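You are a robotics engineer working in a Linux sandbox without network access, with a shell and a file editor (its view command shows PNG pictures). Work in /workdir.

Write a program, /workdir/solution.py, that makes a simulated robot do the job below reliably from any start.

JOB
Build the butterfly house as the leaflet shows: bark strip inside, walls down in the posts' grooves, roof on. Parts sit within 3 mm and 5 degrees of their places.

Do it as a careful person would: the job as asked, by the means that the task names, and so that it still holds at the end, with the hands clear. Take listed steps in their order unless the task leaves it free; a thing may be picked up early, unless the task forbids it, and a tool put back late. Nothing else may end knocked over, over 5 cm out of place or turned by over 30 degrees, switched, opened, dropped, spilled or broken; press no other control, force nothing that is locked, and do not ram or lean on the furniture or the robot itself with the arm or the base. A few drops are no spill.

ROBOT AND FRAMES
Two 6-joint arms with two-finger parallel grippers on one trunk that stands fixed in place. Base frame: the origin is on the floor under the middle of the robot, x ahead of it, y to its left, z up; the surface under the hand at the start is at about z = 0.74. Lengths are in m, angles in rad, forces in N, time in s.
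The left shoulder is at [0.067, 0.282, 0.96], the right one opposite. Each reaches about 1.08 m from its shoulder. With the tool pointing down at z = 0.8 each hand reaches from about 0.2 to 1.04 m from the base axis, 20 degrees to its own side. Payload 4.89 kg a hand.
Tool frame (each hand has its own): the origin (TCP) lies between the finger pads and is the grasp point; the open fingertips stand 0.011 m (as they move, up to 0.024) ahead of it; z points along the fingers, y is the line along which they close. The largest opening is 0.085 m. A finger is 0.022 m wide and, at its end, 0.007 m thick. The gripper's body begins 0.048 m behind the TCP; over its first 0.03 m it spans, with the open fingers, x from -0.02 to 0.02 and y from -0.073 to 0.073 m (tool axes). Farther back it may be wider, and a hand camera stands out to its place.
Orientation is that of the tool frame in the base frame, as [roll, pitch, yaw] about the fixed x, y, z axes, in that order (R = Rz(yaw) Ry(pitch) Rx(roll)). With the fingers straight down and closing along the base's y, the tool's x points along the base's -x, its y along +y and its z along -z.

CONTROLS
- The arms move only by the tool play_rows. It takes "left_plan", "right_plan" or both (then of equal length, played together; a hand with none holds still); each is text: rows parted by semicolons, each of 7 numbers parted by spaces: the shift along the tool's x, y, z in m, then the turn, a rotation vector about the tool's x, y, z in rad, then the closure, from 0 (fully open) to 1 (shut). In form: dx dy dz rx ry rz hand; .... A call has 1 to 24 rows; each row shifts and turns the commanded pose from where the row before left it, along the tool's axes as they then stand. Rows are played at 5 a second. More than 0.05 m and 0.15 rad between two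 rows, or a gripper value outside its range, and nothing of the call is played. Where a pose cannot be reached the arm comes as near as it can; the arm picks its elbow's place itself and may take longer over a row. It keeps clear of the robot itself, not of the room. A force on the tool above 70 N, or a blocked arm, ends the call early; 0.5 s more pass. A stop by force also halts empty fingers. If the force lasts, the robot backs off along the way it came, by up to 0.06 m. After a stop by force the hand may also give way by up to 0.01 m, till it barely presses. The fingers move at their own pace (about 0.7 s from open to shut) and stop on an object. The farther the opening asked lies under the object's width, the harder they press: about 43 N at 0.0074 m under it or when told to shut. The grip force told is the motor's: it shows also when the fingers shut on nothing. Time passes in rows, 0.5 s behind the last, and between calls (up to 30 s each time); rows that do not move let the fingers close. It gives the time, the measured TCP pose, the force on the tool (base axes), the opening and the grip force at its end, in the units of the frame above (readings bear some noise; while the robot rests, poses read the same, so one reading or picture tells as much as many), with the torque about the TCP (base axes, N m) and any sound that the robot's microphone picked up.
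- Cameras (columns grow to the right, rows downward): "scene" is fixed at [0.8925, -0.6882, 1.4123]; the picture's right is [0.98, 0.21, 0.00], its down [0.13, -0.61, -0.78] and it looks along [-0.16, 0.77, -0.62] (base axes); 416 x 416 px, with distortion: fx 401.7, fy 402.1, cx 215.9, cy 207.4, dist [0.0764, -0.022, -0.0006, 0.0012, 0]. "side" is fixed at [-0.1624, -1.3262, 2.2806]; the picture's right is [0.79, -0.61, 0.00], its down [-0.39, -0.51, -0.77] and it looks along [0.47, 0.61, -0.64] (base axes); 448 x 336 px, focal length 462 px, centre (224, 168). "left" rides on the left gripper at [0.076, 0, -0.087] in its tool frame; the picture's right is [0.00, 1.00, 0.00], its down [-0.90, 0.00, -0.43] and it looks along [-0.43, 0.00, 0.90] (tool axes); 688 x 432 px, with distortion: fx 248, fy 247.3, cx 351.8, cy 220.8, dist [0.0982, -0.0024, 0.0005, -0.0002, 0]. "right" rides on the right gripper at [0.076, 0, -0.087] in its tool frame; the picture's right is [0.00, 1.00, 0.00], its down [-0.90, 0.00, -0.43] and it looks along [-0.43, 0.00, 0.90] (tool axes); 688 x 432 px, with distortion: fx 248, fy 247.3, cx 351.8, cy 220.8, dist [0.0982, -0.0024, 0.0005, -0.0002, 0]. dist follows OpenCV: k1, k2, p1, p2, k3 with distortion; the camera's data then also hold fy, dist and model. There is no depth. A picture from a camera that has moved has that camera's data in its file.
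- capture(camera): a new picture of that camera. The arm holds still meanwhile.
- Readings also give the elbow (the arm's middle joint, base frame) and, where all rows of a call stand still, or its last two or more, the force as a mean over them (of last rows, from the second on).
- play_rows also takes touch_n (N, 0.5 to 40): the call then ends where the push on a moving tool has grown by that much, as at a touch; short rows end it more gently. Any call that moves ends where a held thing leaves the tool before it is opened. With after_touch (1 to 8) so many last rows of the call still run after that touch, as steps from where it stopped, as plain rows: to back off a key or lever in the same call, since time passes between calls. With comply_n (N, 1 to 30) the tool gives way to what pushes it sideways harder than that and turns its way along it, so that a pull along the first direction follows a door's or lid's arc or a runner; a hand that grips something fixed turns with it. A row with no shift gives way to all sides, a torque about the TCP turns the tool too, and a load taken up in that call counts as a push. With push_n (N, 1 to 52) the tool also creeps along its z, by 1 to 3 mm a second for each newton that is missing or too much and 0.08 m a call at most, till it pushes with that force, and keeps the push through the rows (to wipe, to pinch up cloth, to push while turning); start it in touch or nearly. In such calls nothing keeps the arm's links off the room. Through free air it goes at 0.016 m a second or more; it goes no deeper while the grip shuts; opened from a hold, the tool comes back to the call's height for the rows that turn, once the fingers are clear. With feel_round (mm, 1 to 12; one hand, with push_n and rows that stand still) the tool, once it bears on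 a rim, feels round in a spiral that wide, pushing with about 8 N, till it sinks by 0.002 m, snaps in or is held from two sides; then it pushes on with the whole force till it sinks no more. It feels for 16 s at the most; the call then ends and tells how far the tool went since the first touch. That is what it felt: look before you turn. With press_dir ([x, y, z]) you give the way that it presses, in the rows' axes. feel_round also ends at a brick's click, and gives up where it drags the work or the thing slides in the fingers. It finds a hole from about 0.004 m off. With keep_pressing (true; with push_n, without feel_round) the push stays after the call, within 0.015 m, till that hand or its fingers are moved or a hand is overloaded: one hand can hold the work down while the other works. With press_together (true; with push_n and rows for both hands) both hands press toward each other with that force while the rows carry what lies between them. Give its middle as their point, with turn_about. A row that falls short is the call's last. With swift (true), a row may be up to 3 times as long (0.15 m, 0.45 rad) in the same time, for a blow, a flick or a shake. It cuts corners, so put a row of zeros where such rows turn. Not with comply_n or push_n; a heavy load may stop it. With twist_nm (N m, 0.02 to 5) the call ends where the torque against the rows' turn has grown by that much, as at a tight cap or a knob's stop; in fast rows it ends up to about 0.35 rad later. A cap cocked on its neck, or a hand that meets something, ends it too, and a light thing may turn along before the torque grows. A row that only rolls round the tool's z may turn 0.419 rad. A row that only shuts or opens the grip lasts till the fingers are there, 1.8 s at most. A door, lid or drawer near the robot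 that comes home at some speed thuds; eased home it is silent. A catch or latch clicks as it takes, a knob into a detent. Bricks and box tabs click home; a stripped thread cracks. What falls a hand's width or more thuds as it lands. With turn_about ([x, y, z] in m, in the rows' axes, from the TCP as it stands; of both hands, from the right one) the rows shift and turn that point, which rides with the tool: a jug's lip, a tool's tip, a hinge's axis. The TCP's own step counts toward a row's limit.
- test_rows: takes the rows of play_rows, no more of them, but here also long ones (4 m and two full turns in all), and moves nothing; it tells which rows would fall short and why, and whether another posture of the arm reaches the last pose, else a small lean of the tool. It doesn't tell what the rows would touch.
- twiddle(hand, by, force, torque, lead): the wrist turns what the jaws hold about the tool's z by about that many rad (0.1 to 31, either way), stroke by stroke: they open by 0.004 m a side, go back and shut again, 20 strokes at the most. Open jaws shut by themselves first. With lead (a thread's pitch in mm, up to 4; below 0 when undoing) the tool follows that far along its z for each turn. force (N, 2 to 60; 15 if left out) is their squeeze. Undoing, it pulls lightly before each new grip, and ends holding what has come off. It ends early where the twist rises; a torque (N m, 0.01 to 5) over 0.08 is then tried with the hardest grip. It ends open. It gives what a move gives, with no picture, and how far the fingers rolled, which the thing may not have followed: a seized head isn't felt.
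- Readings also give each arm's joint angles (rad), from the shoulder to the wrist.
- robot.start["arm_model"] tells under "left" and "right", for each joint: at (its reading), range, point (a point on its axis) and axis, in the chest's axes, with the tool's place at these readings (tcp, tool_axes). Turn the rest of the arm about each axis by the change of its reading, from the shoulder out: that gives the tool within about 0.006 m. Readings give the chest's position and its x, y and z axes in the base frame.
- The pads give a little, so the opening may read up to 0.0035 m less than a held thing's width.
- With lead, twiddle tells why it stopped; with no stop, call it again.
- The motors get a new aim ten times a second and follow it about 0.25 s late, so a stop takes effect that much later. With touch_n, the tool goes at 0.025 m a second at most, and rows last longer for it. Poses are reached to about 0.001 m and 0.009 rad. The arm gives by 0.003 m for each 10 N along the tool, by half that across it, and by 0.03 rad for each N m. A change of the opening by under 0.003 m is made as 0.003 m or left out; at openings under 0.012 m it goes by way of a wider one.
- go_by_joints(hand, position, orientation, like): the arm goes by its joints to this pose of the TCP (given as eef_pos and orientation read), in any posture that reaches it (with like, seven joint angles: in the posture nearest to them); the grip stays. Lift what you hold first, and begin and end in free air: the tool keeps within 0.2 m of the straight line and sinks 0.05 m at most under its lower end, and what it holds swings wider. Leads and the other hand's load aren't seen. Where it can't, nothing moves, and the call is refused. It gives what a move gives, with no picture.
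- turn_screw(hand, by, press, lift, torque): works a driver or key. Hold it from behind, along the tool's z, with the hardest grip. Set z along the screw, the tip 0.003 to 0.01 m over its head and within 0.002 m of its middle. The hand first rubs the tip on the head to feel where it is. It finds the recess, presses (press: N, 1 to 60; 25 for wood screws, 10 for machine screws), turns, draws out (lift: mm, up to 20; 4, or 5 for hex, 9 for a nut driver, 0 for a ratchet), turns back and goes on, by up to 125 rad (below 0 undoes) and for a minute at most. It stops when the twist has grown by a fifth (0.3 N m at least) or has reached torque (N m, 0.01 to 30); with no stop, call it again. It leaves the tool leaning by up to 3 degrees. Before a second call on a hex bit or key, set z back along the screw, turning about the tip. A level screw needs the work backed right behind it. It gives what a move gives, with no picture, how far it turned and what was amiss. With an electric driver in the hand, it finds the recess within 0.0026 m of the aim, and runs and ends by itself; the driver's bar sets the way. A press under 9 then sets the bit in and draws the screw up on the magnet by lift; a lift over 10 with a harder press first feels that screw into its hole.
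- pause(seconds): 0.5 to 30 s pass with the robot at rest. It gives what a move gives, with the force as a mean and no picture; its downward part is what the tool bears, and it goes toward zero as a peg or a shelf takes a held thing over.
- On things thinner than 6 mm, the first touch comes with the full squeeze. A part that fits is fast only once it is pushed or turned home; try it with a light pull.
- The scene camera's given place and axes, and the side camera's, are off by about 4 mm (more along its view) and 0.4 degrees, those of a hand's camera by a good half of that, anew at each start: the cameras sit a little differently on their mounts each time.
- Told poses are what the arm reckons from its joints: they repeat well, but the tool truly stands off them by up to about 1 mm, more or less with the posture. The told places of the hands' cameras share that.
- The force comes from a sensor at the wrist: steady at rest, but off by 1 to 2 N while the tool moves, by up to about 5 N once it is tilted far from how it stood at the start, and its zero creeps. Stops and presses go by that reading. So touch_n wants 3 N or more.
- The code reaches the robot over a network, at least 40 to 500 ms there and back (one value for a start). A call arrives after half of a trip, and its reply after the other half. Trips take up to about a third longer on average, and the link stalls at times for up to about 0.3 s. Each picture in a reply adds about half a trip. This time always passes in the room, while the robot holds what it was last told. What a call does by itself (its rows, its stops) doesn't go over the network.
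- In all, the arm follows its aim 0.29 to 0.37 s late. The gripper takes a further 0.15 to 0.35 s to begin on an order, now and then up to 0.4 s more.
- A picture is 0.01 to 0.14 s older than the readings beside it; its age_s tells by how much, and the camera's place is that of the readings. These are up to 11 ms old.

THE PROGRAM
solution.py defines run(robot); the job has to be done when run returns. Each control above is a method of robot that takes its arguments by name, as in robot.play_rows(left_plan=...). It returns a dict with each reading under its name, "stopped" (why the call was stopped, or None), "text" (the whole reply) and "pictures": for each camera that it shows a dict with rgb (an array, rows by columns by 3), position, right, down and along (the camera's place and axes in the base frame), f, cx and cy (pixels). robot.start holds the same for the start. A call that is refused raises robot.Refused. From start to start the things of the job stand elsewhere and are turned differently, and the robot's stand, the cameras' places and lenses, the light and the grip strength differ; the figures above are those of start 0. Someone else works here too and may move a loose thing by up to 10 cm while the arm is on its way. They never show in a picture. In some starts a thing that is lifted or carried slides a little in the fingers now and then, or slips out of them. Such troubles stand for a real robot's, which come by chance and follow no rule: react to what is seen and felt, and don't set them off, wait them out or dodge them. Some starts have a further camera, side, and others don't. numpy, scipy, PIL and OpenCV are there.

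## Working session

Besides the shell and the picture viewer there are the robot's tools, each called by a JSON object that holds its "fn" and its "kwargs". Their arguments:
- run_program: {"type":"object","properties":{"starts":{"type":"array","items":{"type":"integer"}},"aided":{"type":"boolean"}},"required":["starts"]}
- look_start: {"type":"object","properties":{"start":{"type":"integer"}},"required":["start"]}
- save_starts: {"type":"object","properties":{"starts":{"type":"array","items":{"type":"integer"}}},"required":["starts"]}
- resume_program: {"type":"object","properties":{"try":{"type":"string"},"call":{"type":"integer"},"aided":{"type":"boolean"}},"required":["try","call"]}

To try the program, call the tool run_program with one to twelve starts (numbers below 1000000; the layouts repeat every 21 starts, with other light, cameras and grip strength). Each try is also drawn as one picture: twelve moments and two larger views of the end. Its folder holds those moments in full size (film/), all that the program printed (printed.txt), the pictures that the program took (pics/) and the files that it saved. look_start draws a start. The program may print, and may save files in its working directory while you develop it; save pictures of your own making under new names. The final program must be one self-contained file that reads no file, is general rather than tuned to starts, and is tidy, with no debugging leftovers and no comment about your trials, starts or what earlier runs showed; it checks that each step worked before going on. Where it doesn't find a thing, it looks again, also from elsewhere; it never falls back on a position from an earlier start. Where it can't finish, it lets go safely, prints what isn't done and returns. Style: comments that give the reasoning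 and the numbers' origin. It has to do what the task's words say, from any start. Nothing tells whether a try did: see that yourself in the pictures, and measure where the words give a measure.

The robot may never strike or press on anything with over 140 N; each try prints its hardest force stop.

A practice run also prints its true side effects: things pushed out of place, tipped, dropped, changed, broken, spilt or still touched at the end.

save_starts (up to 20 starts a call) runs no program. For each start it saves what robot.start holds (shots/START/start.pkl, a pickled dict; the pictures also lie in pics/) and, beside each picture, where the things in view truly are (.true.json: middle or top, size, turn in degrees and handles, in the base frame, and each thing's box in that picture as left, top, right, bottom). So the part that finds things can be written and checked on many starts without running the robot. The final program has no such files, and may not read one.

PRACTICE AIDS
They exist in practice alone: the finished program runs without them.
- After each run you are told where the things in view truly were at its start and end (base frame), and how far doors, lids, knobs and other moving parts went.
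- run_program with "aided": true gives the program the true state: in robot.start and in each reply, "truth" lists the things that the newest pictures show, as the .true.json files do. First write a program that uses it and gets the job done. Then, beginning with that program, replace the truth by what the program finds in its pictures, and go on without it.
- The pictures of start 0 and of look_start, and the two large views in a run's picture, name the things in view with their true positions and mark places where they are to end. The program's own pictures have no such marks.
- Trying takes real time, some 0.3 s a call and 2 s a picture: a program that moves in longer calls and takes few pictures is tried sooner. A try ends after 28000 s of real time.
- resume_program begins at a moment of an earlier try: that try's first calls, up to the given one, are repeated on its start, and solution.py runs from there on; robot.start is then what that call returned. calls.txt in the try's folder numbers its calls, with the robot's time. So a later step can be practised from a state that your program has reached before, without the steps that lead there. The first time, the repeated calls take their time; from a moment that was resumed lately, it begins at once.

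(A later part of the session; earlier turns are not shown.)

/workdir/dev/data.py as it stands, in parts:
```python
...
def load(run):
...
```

```bash
cd /workdir; cat src/c_kin.py src/f_arm.py src/f_insert.py; cat tmp/u12.py; cat dev/data.py
```

```text
# ----------------------------------------------------------------------------- the arm's shape

# Lengths of the links, from robot.start["arm_model"].
UPPER_ARM, FOREARM, WRIST_OUT, WRIST_AHEAD, WRIST_TO_TCP = 0.425, 0.392, 0.134, 0.1, 0.242
STRETCH = 0.808   # shoulder to wrist at the most: nearer to the full 0.817 the elbow is too slow
ROLL = 2.95       # the last joint ends at 3.05
HAND_DOWN = turn(y=np.pi)
CAMERA = np.array([0.076, 0, -0.087])  # in the tool frame
OPEN = 0.085      # the jaws' widest opening


def fingertip(opening):
    """How far the fingertips stand ahead of the TCP: they swing forward as they close."""
    return np.interp(opening, [0.015, 0.04, 0.065, 0.085], [0.024, 0.0215, 0.017, 0.011])


@functools.lru_cache
def hand_boxes(opening):
    """Fingers, their linkages, body, wrist, camera and the box opposite it, in the tool frame."""
    inner, tip = opening / MM / 2, fingertip(opening) / MM
    spans = [(-20, 20, -73, 73, -100, -48), (-40, 40, -40, 40, -290, -78),
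             (36, 98, -20, 20, -125, -82), (-58, -30, -20, 20, -122, -83)]
    for side in (1, -1):
        spans += [(-11, 11, side * inner, side * (inner + 13), tip - 40, tip),
                  (-16, 16, side * inner, side * (inner + 33), tip - 75, tip - 37)]
    return Boxes.spanning(*spans)


class Linkage:
    """Kinematics of one arm, with its elbow up and the tool pointing more or less down.

    A posture is (pan, wrist's radius, wrist's height, pitch, sideways lean, roll). The wrist's
    reach is a disc in radius and height, so every blend of two good postures is good too.
    """

    def __init__(self, shoulder):
        self.shoulder = np.asarray(shoulder, float)
        self.sideways = -np.sign(shoulder[1]) * WRIST_OUT

    @staticmethod
    def _plane(pan):
        zero = np.zeros_like(pan)
        return np.stack([np.cos(pan), np.sin(pan), zero], -1), np.stack([-np.sin(pan), np.cos(pan), zero], -1)

    def postures(self, poses):
        poses = np.reshape(poses, (-1, 4, 4))
        x, z = poses[:, :3, 0], poses[:, :3, 2]
        centre = poses[:, :3, 3] - WRIST_TO_TCP * z - self.shoulder
        distance = np.maximum(np.hypot(centre[:, 0], centre[:, 1]), WRIST_OUT)
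        pan = np.arctan2(centre[:, 1], centre[:, 0]) - np.arcsin(self.sideways / distance)
        out, left = self._plane(pan)
        ahead = unit(np.cross(z, left))
        wrist = centre - WRIST_AHEAD * ahead
        return np.stack([pan, (wrist * out).sum(1), wrist[:, 2], np.arctan2(ahead[:, 2], (ahead * out).sum(1)),
                         np.arcsin((z * left).sum(1)),
                         np.arctan2((x * np.cross(ahead, z)).sum(1), -(x * ahead).sum(1))], 1)

    def _joints(self, postures):
        pan, radius, height, pitch = postures.T[:4]
        out, left = self._plane(pan)
        wrist = self.shoulder + radius[:, None] * out + height[:, None] * UP
        ahead = np.cos(pitch)[:, None] * out + np.sin(pitch)[:, None] * UP
        return out, left, wrist, ahead

    def poses(self, postures):
        postures = np.reshape(postures, (-1, 6))
        _, left, wrist, ahead = self._joints(postures)
        lean, roll = postures[:, 4:5], postures[:, 5:6]
        z = np.cos(lean) * np.cross(left, ahead) + np.sin(lean) * left
        x = np.sin(roll) * np.cross(ahead, z) - np.cos(roll) * ahead
        tcp = wrist + self.sideways * left + WRIST_AHEAD * ahead + WRIST_TO_TCP * z
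        return self._frames(x, np.cross(z, x), z, tcp)

    @staticmethod
    def _frames(x, y, z, origin):
        frames = np.tile(np.eye(4), (len(x), 1, 1))
        frames[:, :3] = np.stack([x, y, z, origin], -1)
        return frames

    def spare(self, poses):
        """How much reach is left at the worst of these neighbouring poses; below 0: none."""
        postures = self.postures(poses)
        roll = postures[:, 5]
        if np.abs(roll).max() > ROLL or np.ptp(roll) > np.pi or np.abs(postures[:, 3:5]).max() > 65 * DEG:
            return -1.0
        return STRETCH - np.hypot(postures[:, 1], postures[:, 2]).max()

    def boxes(self, poses):
        """The wrist's housings and the forearm at these tool poses."""
        postures = self.postures(poses)
        out, left, wrist, ahead = self._joints(postures)
        stretch = np.clip(np.hypot(postures[:, 1], postures[:, 2]), 0.1, UPPER_ARM + FOREARM)
        slope = np.arctan2(postures[:, 2], postures[:, 1]) - np.arccos(
            np.clip((stretch ** 2 + FOREARM ** 2 - UPPER_ARM ** 2) / (2 * stretch * FOREARM), -1, 1))
        along = np.cos(slope)[:, None] * out + np.sin(slope)[:, None] * UP
        housing = self._frames(ahead, left, np.cross(ahead, left), wrist + self.sideways * left + 0.04 * ahead)
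        forearm = self._frames(along, left, np.cross(along, left),
                               wrist + self.sideways / 4 * left - 0.17 * along)
        return Boxes(np.r_[housing, forearm], np.repeat([(0.1, 0.055, 0.055), (0.22, 0.085, 0.055)], len(out), 0))


# ----------------------------------------------------------------------------- driving an arm

GUARD_N = 12         # near things a move ends at this push: well over the sensor's drift of 1 to 5 N
JAM_N = 1.7          # a holder or the house weighs more than this, the sensor's error at rest is less
PAD_GIVE = 4 * MM    # the opening may read up to 3.5 mm under a held part's width


class Arm:
    """One arm with its gripper and camera.

    Rows move the commanded pose, which is never told. The arm follows it to about half a
    millimetre and a quarter of a degree, so self.aim estimates it with a Kalman filter
    from the readings of all free moves since the last stop.
    """

    READING_SPREAD = np.diag(np.repeat([0.35 * MM, 0.17 * DEG], 3) ** 2)
    DRIFT_SPREAD = np.diag(np.repeat([0.15 * MM, 0.04 * DEG], 3) ** 2)

    def __init__(self, robot, side):
        self.robot, self.side = robot, side
        self.linkage = Linkage(np.add(robot.start['chest position'], robot.start['arm_model'][side]['point'][0]))
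        self.part = self.grip = None  # what the hand holds, and how
        self.mount = np.eye(4)  # the camera's true pose in its told frame
        self._read(robot.start)
        self._restart_aim()
        self.order = self.opening  # the opening asked for

    def _read(self, reply):
        self.pose = shift(*reply[self.side + '_eef_pos'])
        self.pose[:3, :3] = Rotation.from_euler('xyz', reply[self.side + '_orientation']).as_matrix()
        self.force = np.array(reply[self.side + '_wrist_force'])
        self.opening = reply[self.side + '_opening']
        if self.part:
            self.part.pose = self.pose @ inv(self.grip.pose)

    def _restart_aim(self):
        self.aim, self.aim_spread = self.pose, self.READING_SPREAD * 4

    def _update_aim(self, aim, free):
        # An error in the aim's turn becomes an error of place as the tool travels.
        carry = np.eye(6)
        carry[:3, 3:] = np.cross(np.eye(3), aim[:3, 3] - self.aim[:3, 3]).T
        self.aim, self.aim_spread = aim, carry @ self.aim_spread @ carry.T + self.DRIFT_SPREAD
        if free:
            gain = self.aim_spread @ inv(self.aim_spread + self.READING_SPREAD)
            error = gain @ np.r_[self.pose[:3, 3] - aim[:3, 3], untwist(self.pose @ inv(aim))[3:]]
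            self.aim = turn(*error[3:]) @ aim
            self.aim[:3, 3] = aim[:3, 3] + error[:3]
            self.aim_spread = (np.eye(6) - gain) @ self.aim_spread

    def follow(self, poses, touch=None, free=True, **options):
        """Go through these poses, a row each. False if a touch or anything else stopped it.

        free says that the tool ends clear of everything, so that the reading tells the aim.
        """
        closure = float(np.clip(1 - self.order / OPEN, 0, 1))
        options.update({'touch_n': touch} if touch else {})
        poses = [*poses, poses[-1]]  # a still row lets the arm catch up before it is read
        for first in range(0, len(poses), 24):
            chain = [self.aim, *poses[first:first + 24]]
            rows = '; '.join(' '.join('%.6f' % v for v in (*untwist(inv(a) @ b), closure))
                             for a, b in zip(chain, chain[1:]))
            reply = self.robot.play_rows(**{self.side + '_plan': rows}, **options)
            self._read(reply)
            ends_free = free and first + 24 >= len(poses)
            fell_short = ends_free and np.linalg.norm(self.pose[:3, 3] - chain[-1][:3, 3]) > 6 * MM
            if reply['stopped'] or fell_short:
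                self._restart_aim()
            else:
                self._update_aim(chain[-1], ends_free)
            if self.part and self.opening < self.grip.width - PAD_GIVE:
                part, self.part = self.part.at(None), None
                raise Trouble(f'the {part.name} slipped out of the {self.side} hand')
            if reply['stopped']:
                return False
        return True

    def line(self, goal, touch=None, free=True):
        return self.follow(between(self.aim, goal, 0.02), touch, free)

    def glide(self, poses):
        """Follow a finely spaced route in rows of up to 35 mm and 0.12 rad."""
        kept = [self.aim]
        for pose, after in zip(poses, poses[1:]):
            step = untwist(inv(kept[-1]) @ after)
            if np.linalg.norm(step[:3]) > 0.035 or np.linalg.norm(step[3:]) > 0.12:
                kept.append(pose)
        kept.append(poses[-1])
        return self.follow([pose for a, b in zip(kept, kept[1:]) for pose in between(a, b, 0.045, 0.14)])

    def draw(self, height, weight):
        """Lift the held part, which should leave about this weight on the tool. False, and back
        down, if it is jammed and what it sticks in comes along."""
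        start = self.aim
        for pose in between(start, shift(z=height) @ start, 0.035):
            if not self.line(pose, GUARD_N + 8) or self.weight() > weight + JAM_N:
                self.line(start, GUARD_N, free=False)
                return False
        return True

    def wipe(self, poses, force):
        """Go through these poses pressing down, after a second for the force to build up."""
        push = max(1, force - self.weight())
        self.follow([self.aim] * 5 + poses, free=False, push_n=push, press_dir=(-self.aim[2, :3]).tolist())
        self._restart_aim()

    def set_jaws(self, opening):
        self.order = opening
        self.follow([self.aim], free=False)

    def weight(self):
        """The downward force on the tool, as a mean over some still rows."""
        self.follow([self.aim] * 2, free=False)
        return -self.force[2]

    def hand(self):
        return hand_boxes(self.opening).at(self.pose)

    def boxes(self):
        """The arm from its elbow on, with what it holds."""
        return Boxes.joined([self.hand(), self.linkage.boxes(self.pose)] + ([self.part.boxes()] if self.part else []))


# ----------------------------------------------------------------------------- going in

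TOUCH_N = 3.5  # just over the force sensor's wander in motion


class Insertion:
    """One attempt to bring the held part from over its seat down into it."""

    def __init__(self, arm, seat, entry, attempt):
        self.arm, self.entry, self.weight = arm, entry, -arm.force[2]
        # The bark's slot leaves a degree of play; later attempts cover a turn misjudged by more.
        self.seat = seat @ turn(z=(0, 0, 0.7, -0.7)[attempt] * DEG)

    def tool(self, *where, **how):
        return self.seat @ self.entry.pose(*where, **how) @ self.arm.grip.pose

    def place(self, point):
        """Where this point of the part is, from its own place at the mouth, in the seat's axes."""
        return apply(inv(self.seat) @ self.arm.part.pose, point) - point - self.entry.depth * UP

    def height(self):
        return self.place(self.entry.corner)[2]

    def sink(self, height, touch, step=1.2 * MM):
        """Straight down till the corner is at this height; False at a touch before that."""
        goal = shift(z=height - self.height()) @ self.arm.aim
        return self.arm.follow(between(self.arm.aim, goal, step), touch, free=False)

    def run(self):
        kind = self.arm.part.kind
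        entered = self.enter_peg() if kind.peg else self.enter_wall() if kind is WALL else self.enter_roof()
        return entered and self.go_home()

    def back_out(self):
        return self.arm.draw(self.entry.hover - self.height(), self.weight + 0.5)

    def enter_peg(self):
        """The tilted peg's lowest corner dips into the hole, slides on to the hole's corner and
        draws the loose board along a little. The far edges are then sure to clear the rim.

        One picture tells the corner's direction much better than its distance. So it comes in
        along the camera's line of sight, and the touch tells the distance.
        """
        arm = self.arm
        # Held 3 mm inward, the peg's end meets the far rim when its corner is this deep.
        dip = ((self.entry.size - 2.4 * MM) * np.sin(self.entry.tilt)).min()
        target = self.tool(-dip, -3 * MM)
        sight = unit(apply(target @ inv(arm.grip.pose), self.entry.corner) - apply(target, CAMERA))
        sight /= max(-sight[2], np.linalg.norm(sight[:2]))
        sight[2] = -1
        first, last = shift(*-6 * MM * sight) @ target, shift(*6 * MM * sight) @ target
        if not arm.line(first, GUARD_N):
            return False
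        free = arm.force[2]
        touched = not arm.follow(between(first, last, 1.4 * MM), TOUCH_N, free=False)
        error = self.height() + dip
        note('touch %d err %.1f F %.1f' % (touched, error / MM, arm.force[2] - free))
        if not touched or error > 4.5 * MM:
            return False
        # A millimetre too low, it stays pressed into the hole with about 3 N while it slides.
        start = self.height() - error
        way = [(start, -3, 1)] + [(start - 1 * MM, out, 1) for out in (-2.5, -1.5, -0.5, 0.5, 1.3)]
        way += [(min(start - 1 * MM, -depth * MM), out, lean) for depth, out, lean in (
            (2.7, 2, 1), (3.4, 2, 1), (4, 2, 1), (4.5, 2.2, 0.8),
            (5.2, 2.4, 0.6), (6, 2.5, 0.4), (7, 2.5, 0.2), (8, 2.5, 0))]
        seen, arm.grip.pose = arm.grip.pose, inv(shift(*error * sight) @ arm.part.pose) @ arm.pose
        poses = [self.tool(height, out * MM, lean) for height, out, lean in way]
        offset = shift(*arm.aim[:3, 3] - poses[0][:3, 3])
        done = arm.follow([offset @ pose for pose in poses[1:]], 9, free=False)
        note('slide %d h %.1f F %s' % (done, self.height() / MM, arm.force))
        if self.height() > -5 * MM:
            arm.grip.pose = seen
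            return False
        return True

    def peck(self, places, depth):
        """Lower a wall at these places (outward, sideways; mm) till its low corner gets this deep."""
        arm, corner = self.arm, self.entry.corner
        for out, aside in places:
            if self.height() < -depth:
                break
            step = np.array([out * self.entry.side[0], aside, 0]) * MM - self.place(corner) * [1, 1, 0]
            lifted = shift(z=1.5 * MM) @ arm.aim
            arm.follow([lifted, shift(*self.seat[:3, :3] @ step) @ lifted], free=False)
            self.sink(-18 * MM, TOUCH_N)
            note('peck %.1f %.1f h %.1f' % (*self.place(corner)[:2] / MM, self.height() / MM))
        return self.height() < -depth

    def enter_wall(self):
        """A wall's lowest 4 mm are tapered. That guides it sideways, but along the wall the taper
        ends in a step, which catches unless it is clear of the groove's bottom.

        So the low end goes in with room to spare, till the high end (9 mm up) lands on its post.
        Then it leans its own post back, which gives the high end room. Then the wall is levelled.
        """
        arm = self.arm
        return (arm.line(self.tool(3 * MM, -3 * MM), GUARD_N)
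                and self.peck([(-3, 0), (-4, 1.5), (-4, -1.5)], 6.5 * MM)
                and self.peck([(1, 0), (2.5, 1.2), (2.5, -1.2), (4, 0)], 16 * MM)
                and arm.follow(between(arm.aim, self.tool(-22 * MM, lean=0), 3 * MM, 1 * DEG), 8, free=False))

    def enter_roof(self):
        """The plug's edges are chamfered and the walls give way, so it goes straight in."""
        return self.arm.line(self.tool(4 * MM), GUARD_N)

    def go_home(self):
        """Down to the seat; it is reached if the part comes to bear no more than 2 mm short."""
        arm, bottom = self.arm, self.arm.grip.early - self.entry.depth
        if self.height() > bottom + 12 * MM:
            self.sink(bottom + 6 * MM, 8, 5 * MM)
        touched = not self.sink(bottom - (0 if arm.grip.early else 4 * MM), 6)
        note('home %d %.1f F %s' % (touched, (self.height() - bottom) / MM, arm.force))
        return self.height() < bottom + 2.5 * MM

exec(open('dev/data.py').read())
out=[]
for r in ['027_start14','027_start7','031_start30','031_start17','031_start21','031_start26','032_start50','032_start52','032_start53','032_start54','028_start41','028_start43']:
    L=log(r)
    for c in caps(r):
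        if c+1>=len(L): continue
        st=L[c+1][2].get('state'); side=L[c][1]['camera']
        last=next(L[i][2] for i in range(c,-1,-1) if 'left_eef_pos' in L[i][2]); tcp=np.array(last[side+'_eef_pos'])
        for k in ('blue wall','green wall 1','green wall 2','yellow wall')[:1]:
            p,b=st['poses'][k]
            if p is None or (b and st['poses'][b][0] is None): continue
            p=p if b is None else st['poses'][b][0]@p
            if np.linalg.norm(apply(p,np.array([0,0,0.118]))-tcp)>0.07: continue
            job,pic=at(r,c,True); loc=apply(inv(p),pic.camera[:3,3])
            if abs(loc[1])>0.006: continue
            T=[t for t in pic.rawtruth if 'blue' in t['name']]
            tilt=T[0].get('tilt',0) if T else -1
            wrong=abs(tilt-np.degrees(np.arccos(np.clip(p[2,2],-1,1))))>30 if T else None
            s=np.sign(loc[0])
            g=np.stack(np.meshgrid(np.arange(-6,6.01,0.1),s*np.arange(45,-45,-0.3)),-1)
            pts=apply(p,np.dstack([g[...,1],g[...,0],np.full(g.shape[:2],119.)])*MM)
            im=sample(pic.raw,pic.project(pts))
            out.append((r,c,wrong,'held' if st['arms'][side][1] else 'seat' if b=='floor board' else 'hold' if b else 'free',im,pic.raw,pic.project(pts),loc))
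    _LOGS.clear()
pickle.dump(out,open('tmp/edges.pkl','wb'))
ims=[]
for r,c,wrong,typ,im,*_ in out:
    im=np.ascontiguousarray(np.clip(im[...,::-1]*1.3,0,255).astype(np.uint8)); cv2.putText(im,'%s %d'%(r[-2:],c),(2,14),0,0.5,(0,255,255),1); cv2.putText(im,typ+(' WRONG' if wrong else ' ?' if wrong is None else ''),(2,292),0,0.5,(0,0,255),2); ims.append(im)
print(len(ims)); mont(ims,15,1,'tmp/a.png')
import sys,glob,pickle,os; sys.path.insert(0,'dev')
from mont import mont
exec(''.join(open(f).read() for f in sorted(glob.glob('src/[a-z]_*.py'))))
KINDS={'bark strip':(BARK,'brown'),'cedar floor board':(BOARD,'orange'),'grooved post':(POST,'white'),'post holder':(POST_HOLDER,'tan'),'wall holder':(WALL_HOLDER,'tan'),'red roof':(ROOF,'red')}
def part_of(t):
    n=t['name']
    if 'panel' in n: k,c=WALL,n.split()[0]
    elif n in KINDS: k,c=KINDS[n]
    else: return None
    return Part(n,k,c,place=shift(t['centre'][0],t['centre'][1],t['foot_top_z'][0])@turn(z=t['yaw']*DEG))
class FakeRobot:
    Refused=KeyError
    def __init__(s,start): s.start=start
def load(run):
    L=pickle.load(open(run+'/log.pkl','rb')); R=FakeRobot(L[0][2]); A={s:Arm(R,s) for s in('left','right')}; pics=[]; TR={}
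    for i,(name,kw,r) in enumerate(L):
        for t in r.get('truth',[]): TR[(t['name'],tuple(t['centre']))]=t
        if name=='capture':
            p=Picture(r['pictures'][kw['camera']],A[kw['camera']],Boxes.joined([a.hand() for a in A.values()])); p.raw=r['pictures'][kw['camera']]['rgb']; p.truth=[q for q in map(part_of,r.get('truth',[])) if q]; p.rawtruth=r.get('truth',[]); p.call=i; pics.append(p)
        elif 'left_eef_pos' in r:
            for a in A.values(): a._read(r)
    return A,pics,[p for p in map(part_of,TR.values()) if p]
RUNS=sorted(glob.glob('runs/01[34]_*'))
np.set_printoptions(suppress=True,precision=2,linewidth=170)
def overlay(pic,parts,things,zoom=4,pad=25,focus=None,size=None):
    trs=[Trace(pic,p,Boxes.joined([t.boxes() for t in things if t is not p]),4) for p in parts]
    px=np.concatenate([t.pixels for t in trs[:focus]]) 
    if not len(px): px=np.array([[344,216.]])
    lo=np.maximum(px.min(0)-pad,0).astype(int); hi=np.minimum(px.max(0)+pad,pic.size).astype(int)
    if size: zoom=size/max(hi-lo)
    im=cv2.resize(pic.raw[lo[1]:hi[1],lo[0]:hi[0],::-1],None,fx=zoom,fy=zoom,interpolation=cv2.INTER_CUBIC)
    for t in trs:
        off,v=matches(t.offsets,t.strengths,np.zeros(len(t.points)),1.0)
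        for p,w in zip(t.pixels,v):
            cv2.circle(im,tuple((((p-lo+0.5)*zoom-0.5)*16).astype(int).tolist()),20,(0,255,0) if w>0.4 else (255,0,255),-1,cv2.LINE_AA,4)
    return im
def err(p,P,turns=None):
    T=[t for t in P if t.kind is p.kind and t.colour==p.colour]
    if not T: return np.zeros(3)
    t=min(T,key=lambda t:np.linalg.norm(t.pose[:2,3]-p.pose[:2,3])); m=360/(turns or len(p.kind.turns))
    return np.r_[(p.pose[:2,3]-t.pose[:2,3])*1000,(untwist(inv(t.pose)@p.pose)[5]/DEG+m/2)%m-m/2]


_LOGS={}
def log(run):
    run=sorted(glob.glob('runs/%s*'%run))[0]
    if run not in _LOGS: _LOGS[run]=pickle.load(open(run+'/log.pkl','rb'))
    return _LOGS[run]
def at(run,call,after=False):
    """The job as it stood at this capture (after: at the next call), and the picture."""
    L=log(run); job=Job(FakeRobot(L[0][2])); n,kw,r=L[call]
    last=next(L[i][2] for i in range(call,-1,-1) if 'left_eef_pos' in L[i][2])
    st=L[min(call+after,len(L)-1)][2].get('state')
    for a in job.arms: a._read(last)
    if st:
        ALL={t.name:t for t in [job.board,job.post_holder,job.wall_holder,job.leaflet,*job.parts]}
        if 'v' in st:
            for k,(p,b) in st['poses'].items(): ALL[k].place,ALL[k].base=p,ALL.get(b)
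        else:
            for t in ALL.values(): t.pose=None
            for k,(p,s) in st['poses'].items():
                if s is None: ALL[k].pose=p
                else: ALL[k].base,ALL[k].place=job.board,s
        job.calibrated=True
        for a in job.arms:
            a.mount,held,g,a.aim=st['arms'][a.side]; a.part=ALL.get(held); a.grip=g and Grip(*g)
    p=None
    if n=='capture':
        arm=job.arms[kw['camera']=='right']; p=Picture(r['pictures'][kw['camera']],arm,Boxes.joined([a.hand() for a in job.arms])); p.tool=arm.pose; p.raw=r['pictures'][kw['camera']]['rgb']; p.rawtruth=r.get('truth',[]); p.call=call
    return job,p
def caps(run): return [i for i,l in enumerate(log(run)) if l[0]=='capture']
```

```bash
cd /workdir; cat > tmp/u13.py <<'E'
import pickle,numpy as np,cv2
D=pickle.load(open('tmp/edges.pkl','rb'))
np.set_printoptions(suppress=True,precision=2,linewidth=200)
W=900
canv=[]
for r,c,wrong,typ,im,raw,px,loc in D:
    if r=='027_start7' and c==290: wrong=True
    # rows: x from +45 (near camera) to -45
    prof=np.log(im[25:100].astype(float).mean(0)+10)   # near part x 37..15
    g=prof.mean(1)
    mmpp=1/np.linalg.norm(px[60,70]-px[60,60])
    print(r,c,'WRONG' if wrong else '     ',typ,'mm/px %.2f'%mmpp,np.round(loc*1000),np.round(g[20:101:5]-g[60],2))
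E
python tmp/u13.py
```

```text
027_start14 250       hold mm/px 0.62 [-115.   -1.  246.] [ 0.03  0.05 -0.02 -0.02 -0.01  0.    0.    0.    0.   -0.   -0.   -0.01 -0.01  0.06  0.18  0.29  0.28]
027_start14 310 WRONG held mm/px 0.59 [133.   2.  -4.] [ 0.15  0.17  0.07  0.01  0.    0.   -0.    0.    0.   -0.   -0.01 -0.01 -0.01 -0.07 -0.11 -0.05  0.06]
027_start14 313 WRONG free mm/px 0.61 [112.  -0. 246.] [ 0.07  0.09  0.07  0.01  0.02  0.01  0.   -0.    0.    0.    0.02 -0.11 -0.27 -0.27  0.    0.17  0.17]
027_start14 326 WRONG held mm/px 0.38 [ 97.  -0. 183.] [ 0.44  0.37  0.27  0.15  0.18  0.07 -0.02 -0.    0.   -0.02 -0.05 -0.02  0.05  0.05  0.19  0.36  0.47]
027_start14 338 WRONG seat mm/px 0.61 [114.   1. 245.] [ 0.15  0.04 -0.11 -0.16 -0.1   0.   -0.   -0.01  0.   -0.   -0.06 -0.21 -0.25 -0.24 -0.24 -0.16 -0.02]
027_start7 231       hold mm/px 0.63 [-115.   -2.  249.] [ 0.03  0.04  0.03  0.02  0.    0.   -0.    0.    0.   -0.   -0.    0.   -0.   -0.06 -0.18 -0.33 -0.42]
027_start7 290 WRONG free mm/px 0.62 [115.  -2. 246.] [ 0.49  0.45  0.36  0.24  0.16  0.09  0.04  0.01  0.    0.01 -0.01 -0.12 -0.21 -0.11  0.13  0.29  0.33]
027_start7 302 WRONG held mm/px 0.37 [ 95.   0. 183.] [ 0.19  0.16  0.25  0.31  0.29  0.14 -0.    0.    0.    0.01  0.03 -0.03 -0.12 -0.09  0.06  0.21  0.27]
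027_start7 312 WRONG held mm/px 0.37 [ 95.  -0. 182.] [ 0.   -0.05  0.11  0.25  0.23  0.11  0.    0.    0.    0.    0.03 -0.08 -0.25 -0.26 -0.18 -0.09 -0.01]
027_start7 322 WRONG held mm/px 0.37 [ 95.  -0. 182.] [ 0.01 -0.05  0.11  0.24  0.23  0.11 -0.    0.    0.    0.01  0.03 -0.07 -0.25 -0.26 -0.17 -0.08 -0.  ]
027_start7 332 WRONG held mm/px 0.37 [ 96.  -0. 181.] [ 0.07  0.02  0.14  0.26  0.25  0.13  0.01  0.    0.    0.01  0.04 -0.07 -0.25 -0.26 -0.17 -0.1  -0.01]
027_start7 355 WRONG held mm/px 0.37 [ 96.   0. 181.] [ 0.26  0.23  0.28  0.32  0.3   0.14 -0.02 -0.02  0.    0.01  0.02 -0.02 -0.07 -0.03  0.14  0.28  0.35]
027_start7 364 WRONG held mm/px 0.37 [ 96.  -0. 180.] [ 0.25  0.22  0.27  0.31  0.32  0.17  0.01 -0.01  0.    0.01  0.04  0.01 -0.04 -0.02  0.12  0.27  0.35]
027_start7 373 WRONG held mm/px 0.37 [ 96.   0. 180.] [ 0.25  0.22  0.28  0.33  0.32  0.17  0.   -0.01  0.    0.02  0.05  0.02 -0.01  0.01  0.14  0.28  0.37]
027_start7 382 WRONG held mm/px 0.37 [ 93.  -0. 182.] [ 0.28  0.27  0.3   0.31  0.29  0.14 -0.02 -0.02  0.    0.01  0.01 -0.03 -0.11 -0.09  0.12  0.3   0.37]
027_start7 406 WRONG held mm/px 0.36 [ 93.   0. 182.] [ 0.33  0.27  0.3   0.28  0.26  0.13  0.01 -0.01  0.    0.01  0.03 -0.   -0.04 -0.01  0.19  0.34  0.37]
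027_start7 416 WRONG held mm/px 0.36 [ 92.  -0. 182.] [ 0.13  0.12  0.17  0.22  0.2   0.09 -0.01 -0.01  0.    0.01  0.03 -0.08 -0.25 -0.23 -0.06  0.06  0.11]
027_start7 425 WRONG held mm/px 0.36 [ 92.   0. 182.] [ 0.37  0.31  0.29  0.27  0.24  0.12  0.01  0.01  0.    0.01  0.03 -0.01 -0.08 -0.05  0.16  0.31  0.35]
027_start7 435 WRONG held mm/px 0.36 [ 92.   0. 182.] [ 0.11  0.11  0.16  0.21  0.19  0.09 -0.01 -0.02  0.    0.01  0.03 -0.07 -0.24 -0.22 -0.05  0.07  0.11]
027_start7 465 WRONG held mm/px 0.36 [ 92.  -0. 182.] [ 0.04  0.    0.07  0.18  0.17  0.09  0.01  0.01  0.    0.01  0.02 -0.11 -0.35 -0.36 -0.22 -0.1  -0.05]
027_start7 481 WRONG held mm/px 0.36 [ 92.   0. 182.] [ 0.13  0.13  0.18  0.24  0.22  0.11 -0.   -0.01  0.    0.02  0.03 -0.06 -0.22 -0.21 -0.03  0.1   0.14]
027_start7 494 WRONG held mm/px 0.36 [ 92.  -0. 182.] [ 0.03 -0.01  0.07  0.17  0.17  0.08  0.    0.    0.    0.01  0.02 -0.1  -0.36 -0.38 -0.22 -0.11 -0.06]
027_start7 504 WRONG held mm/px 0.36 [ 92.   0. 182.] [ 0.12  0.11  0.18  0.22  0.21  0.08 -0.01 -0.01  0.    0.01  0.02 -0.07 -0.24 -0.21 -0.03  0.09  0.13]
027_start7 516 WRONG seat mm/px 0.59 [109.  -0. 241.] [ 0.09  0.02 -0.03 -0.04 -0.02 -0.   -0.   -0.01  0.    0.   -0.03 -0.13 -0.25 -0.32 -0.42 -0.46 -0.4 ]
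031_start30 287       hold mm/px 0.59 [-132.    2.  221.] [ 0.14  0.13  0.06  0.02 -0.01 -0.01 -0.   -0.    0.    0.    0.01  0.    0.02  0.09  0.24  0.33  0.32]
031_start30 360 WRONG free mm/px 0.61 [115.  -2. 242.] [-0.08 -0.09 -0.09 -0.08 -0.06 -0.03 -0.01 -0.    0.    0.   -0.03 -0.2  -0.43 -0.51 -0.46 -0.39 -0.39]
031_start30 371 WRONG held mm/px 0.38 [ 95.  -2. 186.] [ 0.76  0.69  0.35 -0.04 -0.07 -0.06 -0.03 -0.01  0.   -0.02 -0.03  0.05  0.13  0.19  0.62  0.91  0.92]
031_start30 380 WRONG held mm/px 0.38 [ 95.  -2. 186.] [ 0.8   0.74  0.41  0.01 -0.03 -0.02 -0.01  0.    0.   -0.01 -0.02  0.06  0.17  0.21  0.64  0.94  0.95]
031_start30 389 WRONG held mm/px 0.38 [ 95.  -2. 186.] [ 0.81  0.75  0.41  0.01 -0.03 -0.03 -0.    0.01  0.   -0.   -0.01  0.07  0.18  0.23  0.65  0.95  0.95]
031_start30 398 WRONG held mm/px 0.38 [ 95.  -2. 186.] [ 0.79  0.74  0.38 -0.06 -0.1  -0.06 -0.02 -0.    0.   -0.01 -0.02  0.06  0.17  0.23  0.67  0.96  0.95]
031_start30 424 WRONG held mm/px 0.40 [ 94.  -2. 191.] [ 0.96  0.93  0.6   0.12  0.03 -0.02 -0.04 -0.02  0.    0.01  0.02  0.11  0.17  0.36  0.96  1.14  1.12]
031_start30 434 WRONG held mm/px 0.39 [ 91.  -2. 192.] [ 0.71  0.7   0.41  0.02 -0.03 -0.04 -0.02 -0.01  0.    0.    0.01 -0.   -0.04  0.1   0.65  0.85  0.82]
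031_start30 444 WRONG held mm/px 0.39 [ 90.  -3. 192.] [ 0.72  0.71  0.46  0.05 -0.02 -0.02 -0.02 -0.01  0.   -0.    0.01  0.01 -0.02  0.12  0.66  0.84  0.82]
031_start30 453 WRONG held mm/px 0.39 [ 90.  -2. 192.] [ 0.94  0.92  0.62  0.09 -0.04 -0.03 -0.02 -0.01  0.    0.    0.01  0.07  0.13  0.27  0.89  1.13  1.11]
031_start30 479 WRONG held mm/px 0.39 [ 90.  -2. 191.] [ 0.95  0.93  0.64  0.08 -0.04 -0.04 -0.04 -0.03  0.   -0.   -0.01  0.08  0.15  0.31  0.93  1.14  1.11]
031_start17 261       hold mm/px 0.61 [-114.    0.  244.] [ 0.02  0.02  0.02  0.   -0.01 -0.01 -0.01 -0.    0.   -0.   -0.   -0.01  0.    0.04  0.1   0.12  0.1 ]
031_start17 312       free mm/px 0.59 [156.  -0. 187.] [-0.23 -0.17 -0.05  0.02  0.03  0.02  0.02  0.01  0.    0.02  0.02  0.03  0.04  0.07  0.12  0.15  0.14]
031_start17 321       held mm/px 0.35 [114.  -1. 137.] [-0.06 -0.25 -0.17 -0.01 -0.03  0.03  0.05  0.02  0.    0.01  0.01 -0.02 -0.   -0.05 -0.02  0.17  0.33]
031_start17 331       seat mm/px 0.58 [156.   0. 186.] [-0.11 -0.26 -0.3  -0.15 -0.05 -0.03 -0.02 -0.01  0.    0.01  0.01  0.    0.   -0.02 -0.06 -0.12 -0.1 ]
031_start21 298       hold mm/px 0.62 [117.  -0. 245.] [ 0.35  0.33  0.23  0.04  0.01  0.01  0.01  0.    0.   -0.   -0.   -0.   -0.01 -0.01  0.12  0.22  0.25]
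031_start21 306       held mm/px 0.40 [ 96.   0. 190.] [-0.05 -0.01  0.04  0.03  0.02  0.01  0.    0.    0.    0.01  0.01  0.02  0.04  0.01 -0.12 -0.17 -0.14]
031_start21 316       seat mm/px 0.63 [112.   0. 253.] [-0.13 -0.14 -0.04 -0.01 -0.01 -0.01 -0.    0.    0.   -0.    0.    0.01  0.   -0.31 -0.58 -0.54 -0.43]
031_start26 351       hold mm/px 0.61 [-113.    1.  246.] [ 0.02 -0.01 -0.04 -0.04 -0.01  0.    0.01  0.01  0.   -0.   -0.   -0.    0.01  0.06  0.18  0.23  0.22]
031_start26 359       held mm/px 0.38 [-96.   1. 184.] [-0.29 -0.32 -0.26 -0.08 -0.03 -0.03 -0.02 -0.01  0.    0.01  0.02  0.02  0.02  0.04 -0.1  -0.23 -0.1 ]
031_start26 371       seat mm/px 0.61 [-111.    1.  247.] [-0.67 -0.79 -0.76 -0.38 -0.08 -0.02 -0.01 -0.01  0.    0.    0.   -0.   -0.   -0.    0.01  0.05  0.1 ]
032_start50 124       hold mm/px 0.61 [-109.    0.  247.] [-0.07 -0.06 -0.04 -0.02 -0.   -0.   -0.   -0.    0.    0.01  0.01  0.01  0.02  0.04  0.09  0.12  0.11]
032_start50 132       held mm/px 0.37 [-92.   0. 184.] [ 0.2   0.14  0.04 -0.02 -0.01 -0.02 -0.01 -0.    0.   -0.01 -0.01 -0.02 -0.02  0.01  0.09  0.14  0.16]
032_start50 144       seat mm/px 0.60 [-109.   -0.  246.] [-0.03 -0.1  -0.14 -0.09 -0.04 -0.02 -0.01 -0.    0.    0.    0.    0.   -0.02 -0.08 -0.18 -0.27 -0.26]
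032_start52 127       hold mm/px 0.61 [-115.   -2.  244.] [-0.08 -0.07 -0.05 -0.02 -0.01  0.    0.    0.    0.   -0.   -0.   -0.    0.    0.03  0.06  0.08  0.08]
032_start52 136       held mm/px 0.37 [-96.  -2. 181.] [ 0.01 -0.08 -0.07 -0.03 -0.01 -0.    0.    0.    0.   -0.   -0.01 -0.    0.    0.03  0.12  0.17  0.19]
032_start52 146       seat mm/px 0.61 [-112.   -2.  244.] [-0.56 -0.62 -0.48 -0.25 -0.09 -0.02 -0.01 -0.01  0.   -0.   -0.   -0.   -0.    0.01  0.05  0.12  0.19]
032_start53 145       hold mm/px 0.56 [-144.   -3.  194.] [-0.6  -0.66 -0.47 -0.08 -0.   -0.   -0.   -0.    0.    0.01  0.01  0.   -0.    0.02  0.06  0.08  0.07]
032_start53 153       held mm/px 0.33 [-109.   -2.  141.] [ 0.38 -0.03 -0.05  0.05 -0.01 -0.03 -0.02 -0.01  0.   -0.    0.01  0.07  0.07  0.04  0.03  0.12  0.24]
032_start53 165       seat mm/px 0.57 [-146.   -2.  194.] [-0.2  -0.35 -0.51 -0.24 -0.06 -0.    0.01  0.    0.   -0.   -0.01 -0.02 -0.01 -0.01 -0.05 -0.2  -0.3 ]
032_start54 130       hold mm/px 0.61 [-111.    3.  245.] [ 0.09  0.08  0.04 -0.02 -0.    0.    0.01  0.    0.   -0.01 -0.02 -0.02 -0.02 -0.02 -0.01  0.11  0.18]
032_start54 139       held mm/px 0.37 [-94.   1. 184.] [ 0.01 -0.09 -0.09  0.03  0.02  0.02  0.02  0.01  0.   -0.   -0.    0.    0.02  0.02 -0.11 -0.14  0.05]
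032_start54 155       seat mm/px 0.61 [-111.    2.  246.] [ 0.16  0.04 -0.02 -0.01 -0.    0.    0.    0.    0.   -0.    0.    0.    0.   -0.01 -0.16 -0.19 -0.2 ]
028_start41 189       hold mm/px 0.59 [-150.    1.  200.] [ 0.07  0.07  0.05  0.02  0.02  0.01  0.01  0.01  0.   -0.    0.01  0.01  0.01 -0.    0.02  0.06  0.07]
028_start41 199       held mm/px 0.36 [-113.    1.  153.] [ 0.43  0.33  0.27  0.04 -0.03 -0.01 -0.03 -0.02  0.   -0.02 -0.04 -0.04 -0.04 -0.01  0.01  0.04  0.32]
028_start41 215       seat mm/px 0.60 [-147.    2.  207.] [-0.11 -0.23 -0.35 -0.24 -0.07 -0.01 -0.01 -0.    0.    0.    0.   -0.01 -0.   -0.01 -0.07 -0.19 -0.33]
028_start43 134       hold mm/px 0.62 [-116.    2.  247.] [ 0.05  0.06  0.03  0.01  0.01  0.01  0.    0.    0.   -0.   -0.   -0.   -0.    0.    0.03  0.06  0.05]
028_start43 143       held mm/px 0.38 [-97.   2. 184.] [ 0.09  0.06  0.04  0.03  0.02  0.01  0.   -0.    0.   -0.   -0.   -0.    0.01 -0.02 -0.16 -0.29 -0.15]
028_start43 159       seat mm/px 0.62 [-114.    1.  247.] [ 0.16  0.08 -0.   -0.03 -0.02 -0.01 -0.02 -0.01  0.    0.01  0.01  0.01 -0.03 -0.11 -0.19 -0.23 -0.22]
```

```bash
cd /workdir; cp -r src tmp/src_v5; cat dev/ed.py dev/resume.py dev/rec.py dev/drops.py; grep -n "" runs/031_start30*/notes.txt | tail -30 | cut -c1-330
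```

```text
def sub(f,a,b):
    f='src/'+f if '/' not in f else f
    s=open(f).read(); assert s.count(a)==1,(f,a,s.count(a)); open(f,'w').write(s.replace(a,b))
def cut(f,a,b,new):
    """replace from the start of a up to (not including) b"""
    f='src/'+f if '/' not in f else f
    s=open(f).read(); assert s.count(a)==1,(f,a,s.count(a)); i=s.index(a); j=s.index(b,i+1) if b else len(s); open(f,'w').write(s[:i]+new+s[j:])
"""usage: python dev/resume.py RUN CALL body.py [poses-from-fallen]: builds solution.py that restores the job state and runs body(job)."""
import sys,base64,subprocess
exec(open('dev/data.py').read())
run,call,body=sys.argv[1],int(sys.argv[2]),sys.argv[3]
job,_=at(run,call,after=True)
poses={t.name:(t.place,t.base and t.base.name) for t in [job.board,job.post_holder,job.wall_holder,job.leaflet,*job.parts]}
if len(sys.argv)>4: poses=[p for r,p,n in pickle.load(open('tmp/fallen0.pkl','rb'))+pickle.load(open('tmp/fallen1.pkl','rb')) if r==run][0]
L=log(run); last=next(L[i][2] for i in range(min(call,len(L)-1),-1,-1) if 'left_eef_pos' in L[i][2])
start={k:v for k,v in {**L[0][2],**last}.items() if k not in('pictures','truth','state','text')}
arms={a.side:(a.mount,a.part and a.part.name,a.grip and (a.grip.pose,a.grip.width,0,a.grip.on_top)) for a in job.arms}
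blob=base64.b64encode(pickle.dumps((start,poses,arms))).decode()
subprocess.run('dev/build.sh',shell=True)
open('solution.py','a').write('''
import base64 as _b
_START,_POSES,_ARMS=_pickle.loads(_b.b64decode(%r))
def _init3(self, robot):
    robot.start={**_START,**robot.start}; robot.log[0]=('start',{},robot.start); _init2(self, robot)
    ALL=self.ALL={t.name:t for t in [self.board,self.post_holder,self.wall_holder,self.leaflet,*self.parts]}
    for k,(p,b) in _POSES.items(): ALL[k].place,ALL[k].base=p,ALL.get(b)
    for a in self.arms:
        a.mount,held,g=_ARMS[a.side]; a.part=ALL.get(held); a.grip=g and Grip(*g)
        if a.part: a.order=0
        elif a.opening>0.08: a.order=OPEN
    self.calibrated=True; self.tours=1
Job.__init__=_init3
'''%blob+open(body).read())

# ---- development recorder
import pickle as _pickle, time as _time
JOB = None
def _state():
    if JOB is None or not hasattr(JOB, 'parts'): return None
    return dict(v=2, poses={t.name: (t.place, t.base and t.base.name) for t in [JOB.board, JOB.post_holder, JOB.wall_holder, JOB.leaflet, *JOB.parts]},
                arms={a.side: (a.mount, a.part and a.part.name, a.grip and (a.grip.pose, a.grip.width, 0, a.grip.on_top), a.aim) for a in JOB.arms})
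class _Rec:
    def __init__(s, robot):
        s._r = robot; s.start = robot.start; s.Refused = robot.Refused; s.log = [('start', {}, robot.start)]
    def __getattr__(s, name):
        f = getattr(s._r, name)
        def call(**kw):
            st = _state(); r = f(**kw); s.log.append((name, kw, dict(r, state=st)))
            return r
        return call
_run, _init = run, Job.__init__
def _init2(self, robot):
    global JOB
    JOB = self; _init(self, robot)
Job.__init__ = _init2
REC = None
def run(robot):
    global REC
    REC = _Rec(robot); t0 = _time.process_time()
    try: _run(REC)
    finally:
        print('calls', len(REC.log), 'pictures', sum(n == 'capture' for n, _, _ in REC.log), 'cpu %.0f' % (_time.process_time() - t0))
        _pickle.dump(REC.log, open('log.pkl', 'wb'))
def NOTE(text):
    with open('notes.txt', 'a') as f: f.write(text + ('@%d' % (len(REC.log) - 1) if text[0] == '\n' else '') + '; ')
DROP = None   # development only: (arm, rows) -> row at which to open the jaws, or None
def _play(self, **kw):
    st = _state(); hit = False
    if DROP and JOB and 'touch_n' not in kw:
        for arm in JOB.arms:
            key = arm.side + '_plan'
            if key in kw and getattr(arm, 'part', None):
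                rows = [r.split() for r in kw[key].split(';')]
                i = DROP(arm, rows) if len(rows) > 7 else None
                if i is not None:
                    rows = rows[:i + 3][:22]; hit = True
                    for r in rows[i:]: r[6] = '%.3f' % max(0, 1 - arm.grip.opening / OPEN)
                    rows += [['0'] * 6 + [rows[-1][6]], ['0'] * 6 + ['1']]
                    kw[key] = '; '.join(' '.join(r) for r in rows); NOTE('DROP %s' % arm.part.name)
    r = self._r.play_rows(**kw)
    if hit: r = dict(r, stopped='the held thing left the tool')
    self.log.append(('play_rows', kw, dict(r, state=st)))
    return r
_Rec.play_rows = _play
_rnd = None; _todo = None; _put = Job.put
def _put2(self, part, plan):
    global DROP, _rnd, _todo
    if _rnd is None:
        _rnd = np.random.default_rng(int(abs(REC.start['left_eef_pos'][0]) * 1e4))
        _todo = WHICH(self, _rnd)
    def hook(arm, rows):
        global DROP
        DROP = None; _todo.remove(part)
        return int(_rnd.integers(0, len(rows) - 4))
    DROP = hook if part in _todo else None
    try: return _put(self, part, plan)
    finally: DROP = None
Job.put = _put2
WHICH = lambda job, r: [job.bark, job.posts[r.integers(4)], *[job.walls[i] for i in r.permutation(4)[:2]]] + [job.roof] * int(r.random() < 0.4)
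17:survey@211; floor b 0.68 [0.3 -0.4 -0.1 0.0 0.0 0.0]; wall ho 0.67 [0.0 0.5 0.1 0.0 0.0 0.0]; post ho 0.77 [0.1 -0.3 0.5 0.0 0.0 0.0]; 
18:stray post 4 guesses 0@235; 1.09/0.07 0.98/0.07 1.05/0.26 1.08/0.28 1.05/0.13 1.15/0.19 1.19/0.38 1.10/0.36; loose 0.59 at [ 0.809 -0.001  0.772] up [-0.59 -0.81 -0.  ]; 
19:post 4 left cost 5.8 w 24 z [ 0.   -0.97  0.26] passed@250; 
20:post 4 right cost 0.5 w 24 z [-0.   -0.26 -0.97] [-1. -1.]@250; post 4 0.71 [0.2 -0.0 1.0 -0.2 -0.2 0.0]; w 0.2; held 0.63 [0.1 0.6 -0.4 0.2 -0.2 -0.1]; post 4 0.67 [-0.2 -0.3 -0.3 0.4 -0.1 0.2]; held 0.77 [-0.2 -0.6 0.2 -0.2 -0.2 0.1]; floor b 0.70 [-0.8 -0.4 0.4 0.0 0.0 0.0]; touch 1 err -0.8 F -0.6; slide 1 h -8.3 F [ 1.  
21:blue wall right cost 0.1 w 6 z [ 0.42  0.   -0.91] [1. 0.]@285; blue wa 0.86 [-0.6 0.4 -0.0 0.3 0.0 0.0]; w 0.2; DROP blue wall; 
22:TROUBLE the blue wall slipped out of the right hand@294; 
23:survey@297; floor b 0.66 [0.2 0.5 -0.2 0.0 0.0 -0.1]; wall ho 0.72 [-0.3 0.4 0.3 0.0 0.0 0.0]; post ho 0.78 [0.1 0.2 -0.3 0.0 0.0 -0.0]; 
24:stray blue wall guesses 0@321; 1.50/0.02 1.51/-0.02; loose 0.75 at [ 1.014 -0.429  0.761] up [-0.9   0.29  0.31]; 
25:blue wall right cost 9.7 w 79 z [ 0.    0.87 -0.5 ] passed@331; 
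26:blue wall left cost 4.2 w 6 z [1. 0. 0.] passed@331; 
27:blue wall right cost 0.5 w 6 z [-0.26  0.   -0.97] [1. 0.]@331; blue wa 0.85 [-0.4 -0.1 -0.2 -0.1 0.2 -0.1]; w -0.5; held 0.83 [0.8 -0.4 -0.4 0.0 -0.1 0.1]; blue wa 0.90 [0.7 0.5 0.3 -0.2 0.1 0.0]; held 0.67 [-0.0 0.3 -0.1 0.1 -0.0 -0.0]; blue wa 0.83 [-0.6 0.4 -0.5 0.1 -0.5 0.3]; held 0.69 [0.3 -0.7 6.5 -0.0 -0.1 0.0]; floor
28:TROUBLE the blue wall does not go in@406; 
29:survey@406; floor b 0.71 [0.3 0.7 -0.0 0.0 0.0 -0.0]; 
30:blue wall right cost 0.5 w 6 z [-0.26 -0.   -0.96] [1. 0.]@419; held 0.69 [0.2 -0.1 3.9 -0.2 -0.5 -0.1]; floor b 0.68 [-0.6 -0.5 0.2 0.0 0.0 0.0]; peck -3.2 0.5 h -10.7; peck 1.3 -0.4 h -17.9; home 1 4.8 F [-0.4 -0.2 -0.4]; again; held 0.74 [2.0 0.4 -0.4 0.0 -1.1 -0.1]; floor b 0.66 [0.3 0.1 0.7 0.0 0.0 0.0]; peck -3.4 0.4 h 
31:TROUBLE the blue wall does not go in@461; 
32:survey@461; floor b 0.72 [0.4 0.8 0.0 0.0 0.0 0.0]; 
33:blue wall right cost 0.2 w 6 z [-0.24  0.   -0.97] [1. 0.]@474; held 0.75 [0.2 -0.1 -0.7 -0.0 0.0 -0.0]; floor b 0.68 [-0.2 -0.8 -0.2 0.0 0.0 0.0]; peck -2.9 0.6 h -8.5; peck 1.6 -0.8 h -7.9; peck 3.0 2.0 h -8.0; peck 2.0 -1.6 h -7.9; peck 4.3 0.3 h -17.0; home 1 0.6 F [-0.1 -0.1 -0.7]; floor b 0.64 [-0.2 -0.2 0.7 0.0 0.0 0.0
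34:green wall 1 right cost 0.7 w 6 z [ 0.26  0.   -0.97] [1. 0.]@497; green w 0.82 [0.6 0.1 0.0 0.3 0.0 0.0]; w 1.7; held 0.79 [-0.7 -0.9 0.2 -0.1 0.2 0.0]; floor b 0.78 [-0.1 0.5 -0.5 0.0 0.0 0.1]; peck -3.2 0.1 h -8.6; peck 1.1 0.3 h -18.3; home 1 -0.0 F [ 0.8 -0.5 -0.8]; floor b 0.74 [0.2 0.0 0.0 0.0 0.0 0.1]; green w 0.74 [0
35:green wall 2 right cost 1.4 w 6 z [-0.64  0.   -0.77] [1. 0.]@519; green w 0.85 [0.7 0.5 -0.0 0.1 0.0 0.4]; w -0.1; held 0.81 [-0.8 -0.9 0.2 -0.1 -0.1 0.1]; floor b 0.73 [-0.5 0.3 -0.6 0.0 0.0 -0.1]; peck -3.6 0.5 h -8.4; peck 0.9 0.3 h -18.1; home 1 0.7 F [ 3.3 -1.  -2.4]; floor b 0.69 [0.4 0.4 0.7 0.0 0.0 -0.1]; green w 0.8
36:yellow wall right cost 0.0 w 6 z [ 0.26  0.   -0.97] [1. 0.]@542; yellow  0.84 [-0.2 -0.2 -0.1 0.3 0.1 -0.1]; w 1.4; DROP yellow wall; 
37:TROUBLE the yellow wall slipped out of the right hand@551; 
38:survey@554; floor b 0.65 [-0.0 -0.3 -0.1 0.0 0.0 0.1]; wall ho 0.83 [-0.2 0.1 0.3 0.0 0.0 0.0]; post ho 0.78 [0.1 -0.1 -0.0 0.0 0.0 0.0]; 
39:stray yellow wall guesses 0@578; 1.51/0.32 1.47/-0.22; loose 0.75 at [ 0.783 -0.331  0.743] up [-0.33 -0.94  0.  ]; 
40:yellow wall right cost 5.5 w 79 z [0. 1. 0.] passed@591; 
41:yellow wall left cost 0.5 w 6 z [ 0.26  0.   -0.97] [1. 0.]@591; yellow  0.87 [-1.0 0.8 -1.0 0.5 0.2 -0.0]; w 1.4; held 0.84 [-0.6 -0.2 -0.4 -0.2 -0.3 0.2]; yellow  0.79 [0.4 0.2 0.6 -0.3 -0.2 0.3]; held 0.72 [0.4 0.5 -0.1 0.2 0.0 -0.3]; floor b 0.70 [1.0 0.5 0.7 0.0 0.0 -0.0]; peck -3.5 -0.2 h -9.8; peck 1.5 -0.6 h -18.1; ho
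42:roof left cost 0.0 w 24 z [ 0.26  0.   -0.97] [0. 0.]@629; roof 0.75 [-0.2 -0.4 0.1 0.0 0.0 -0.1]; w 2.3; DROP roof; 
43:TROUBLE the roof slipped out of the left hand@639; 
44:survey@642; floor b 0.67 [-0.9 -0.6 -0.3 0.0 0.0 0.0]; wall ho 0.67 [0.6 -0.3 -0.0 0.0 0.0 -0.0]; post ho 0.70 [-0.5 0.8 -0.3 0.0 0.0 0.4]; 
45:stray roof guesses 0@666; 1.58/0.80 1.56/-0.05; loose 0.79 at [0.775 0.078 0.759] up [0.01 0.08 1.  ]; 
46:roof left cost 0.5 w 24 z [ 0.13  0.22 -0.97] [0. 0.]@679; roof 0.79 [-0.4 0.1 0.3 0.1 -0.0 -0.0]; w 2.5; held 0.85 [-0.1 0.2 0.7 -0.2 0.1 0.0]; floor b 0.81 [0.3 0.4 -0.0 0.0 0.0 -0.1]; home 1 -0.5 F [-0.5 -0.1  1. ]; floor b 0.82 [-0.3 -1.0 -0.1 0.0 0.0 0.1]; roof 0.85 [-0.0 0.1 -0.8 -0.2 0.1 -0.3]; 
```

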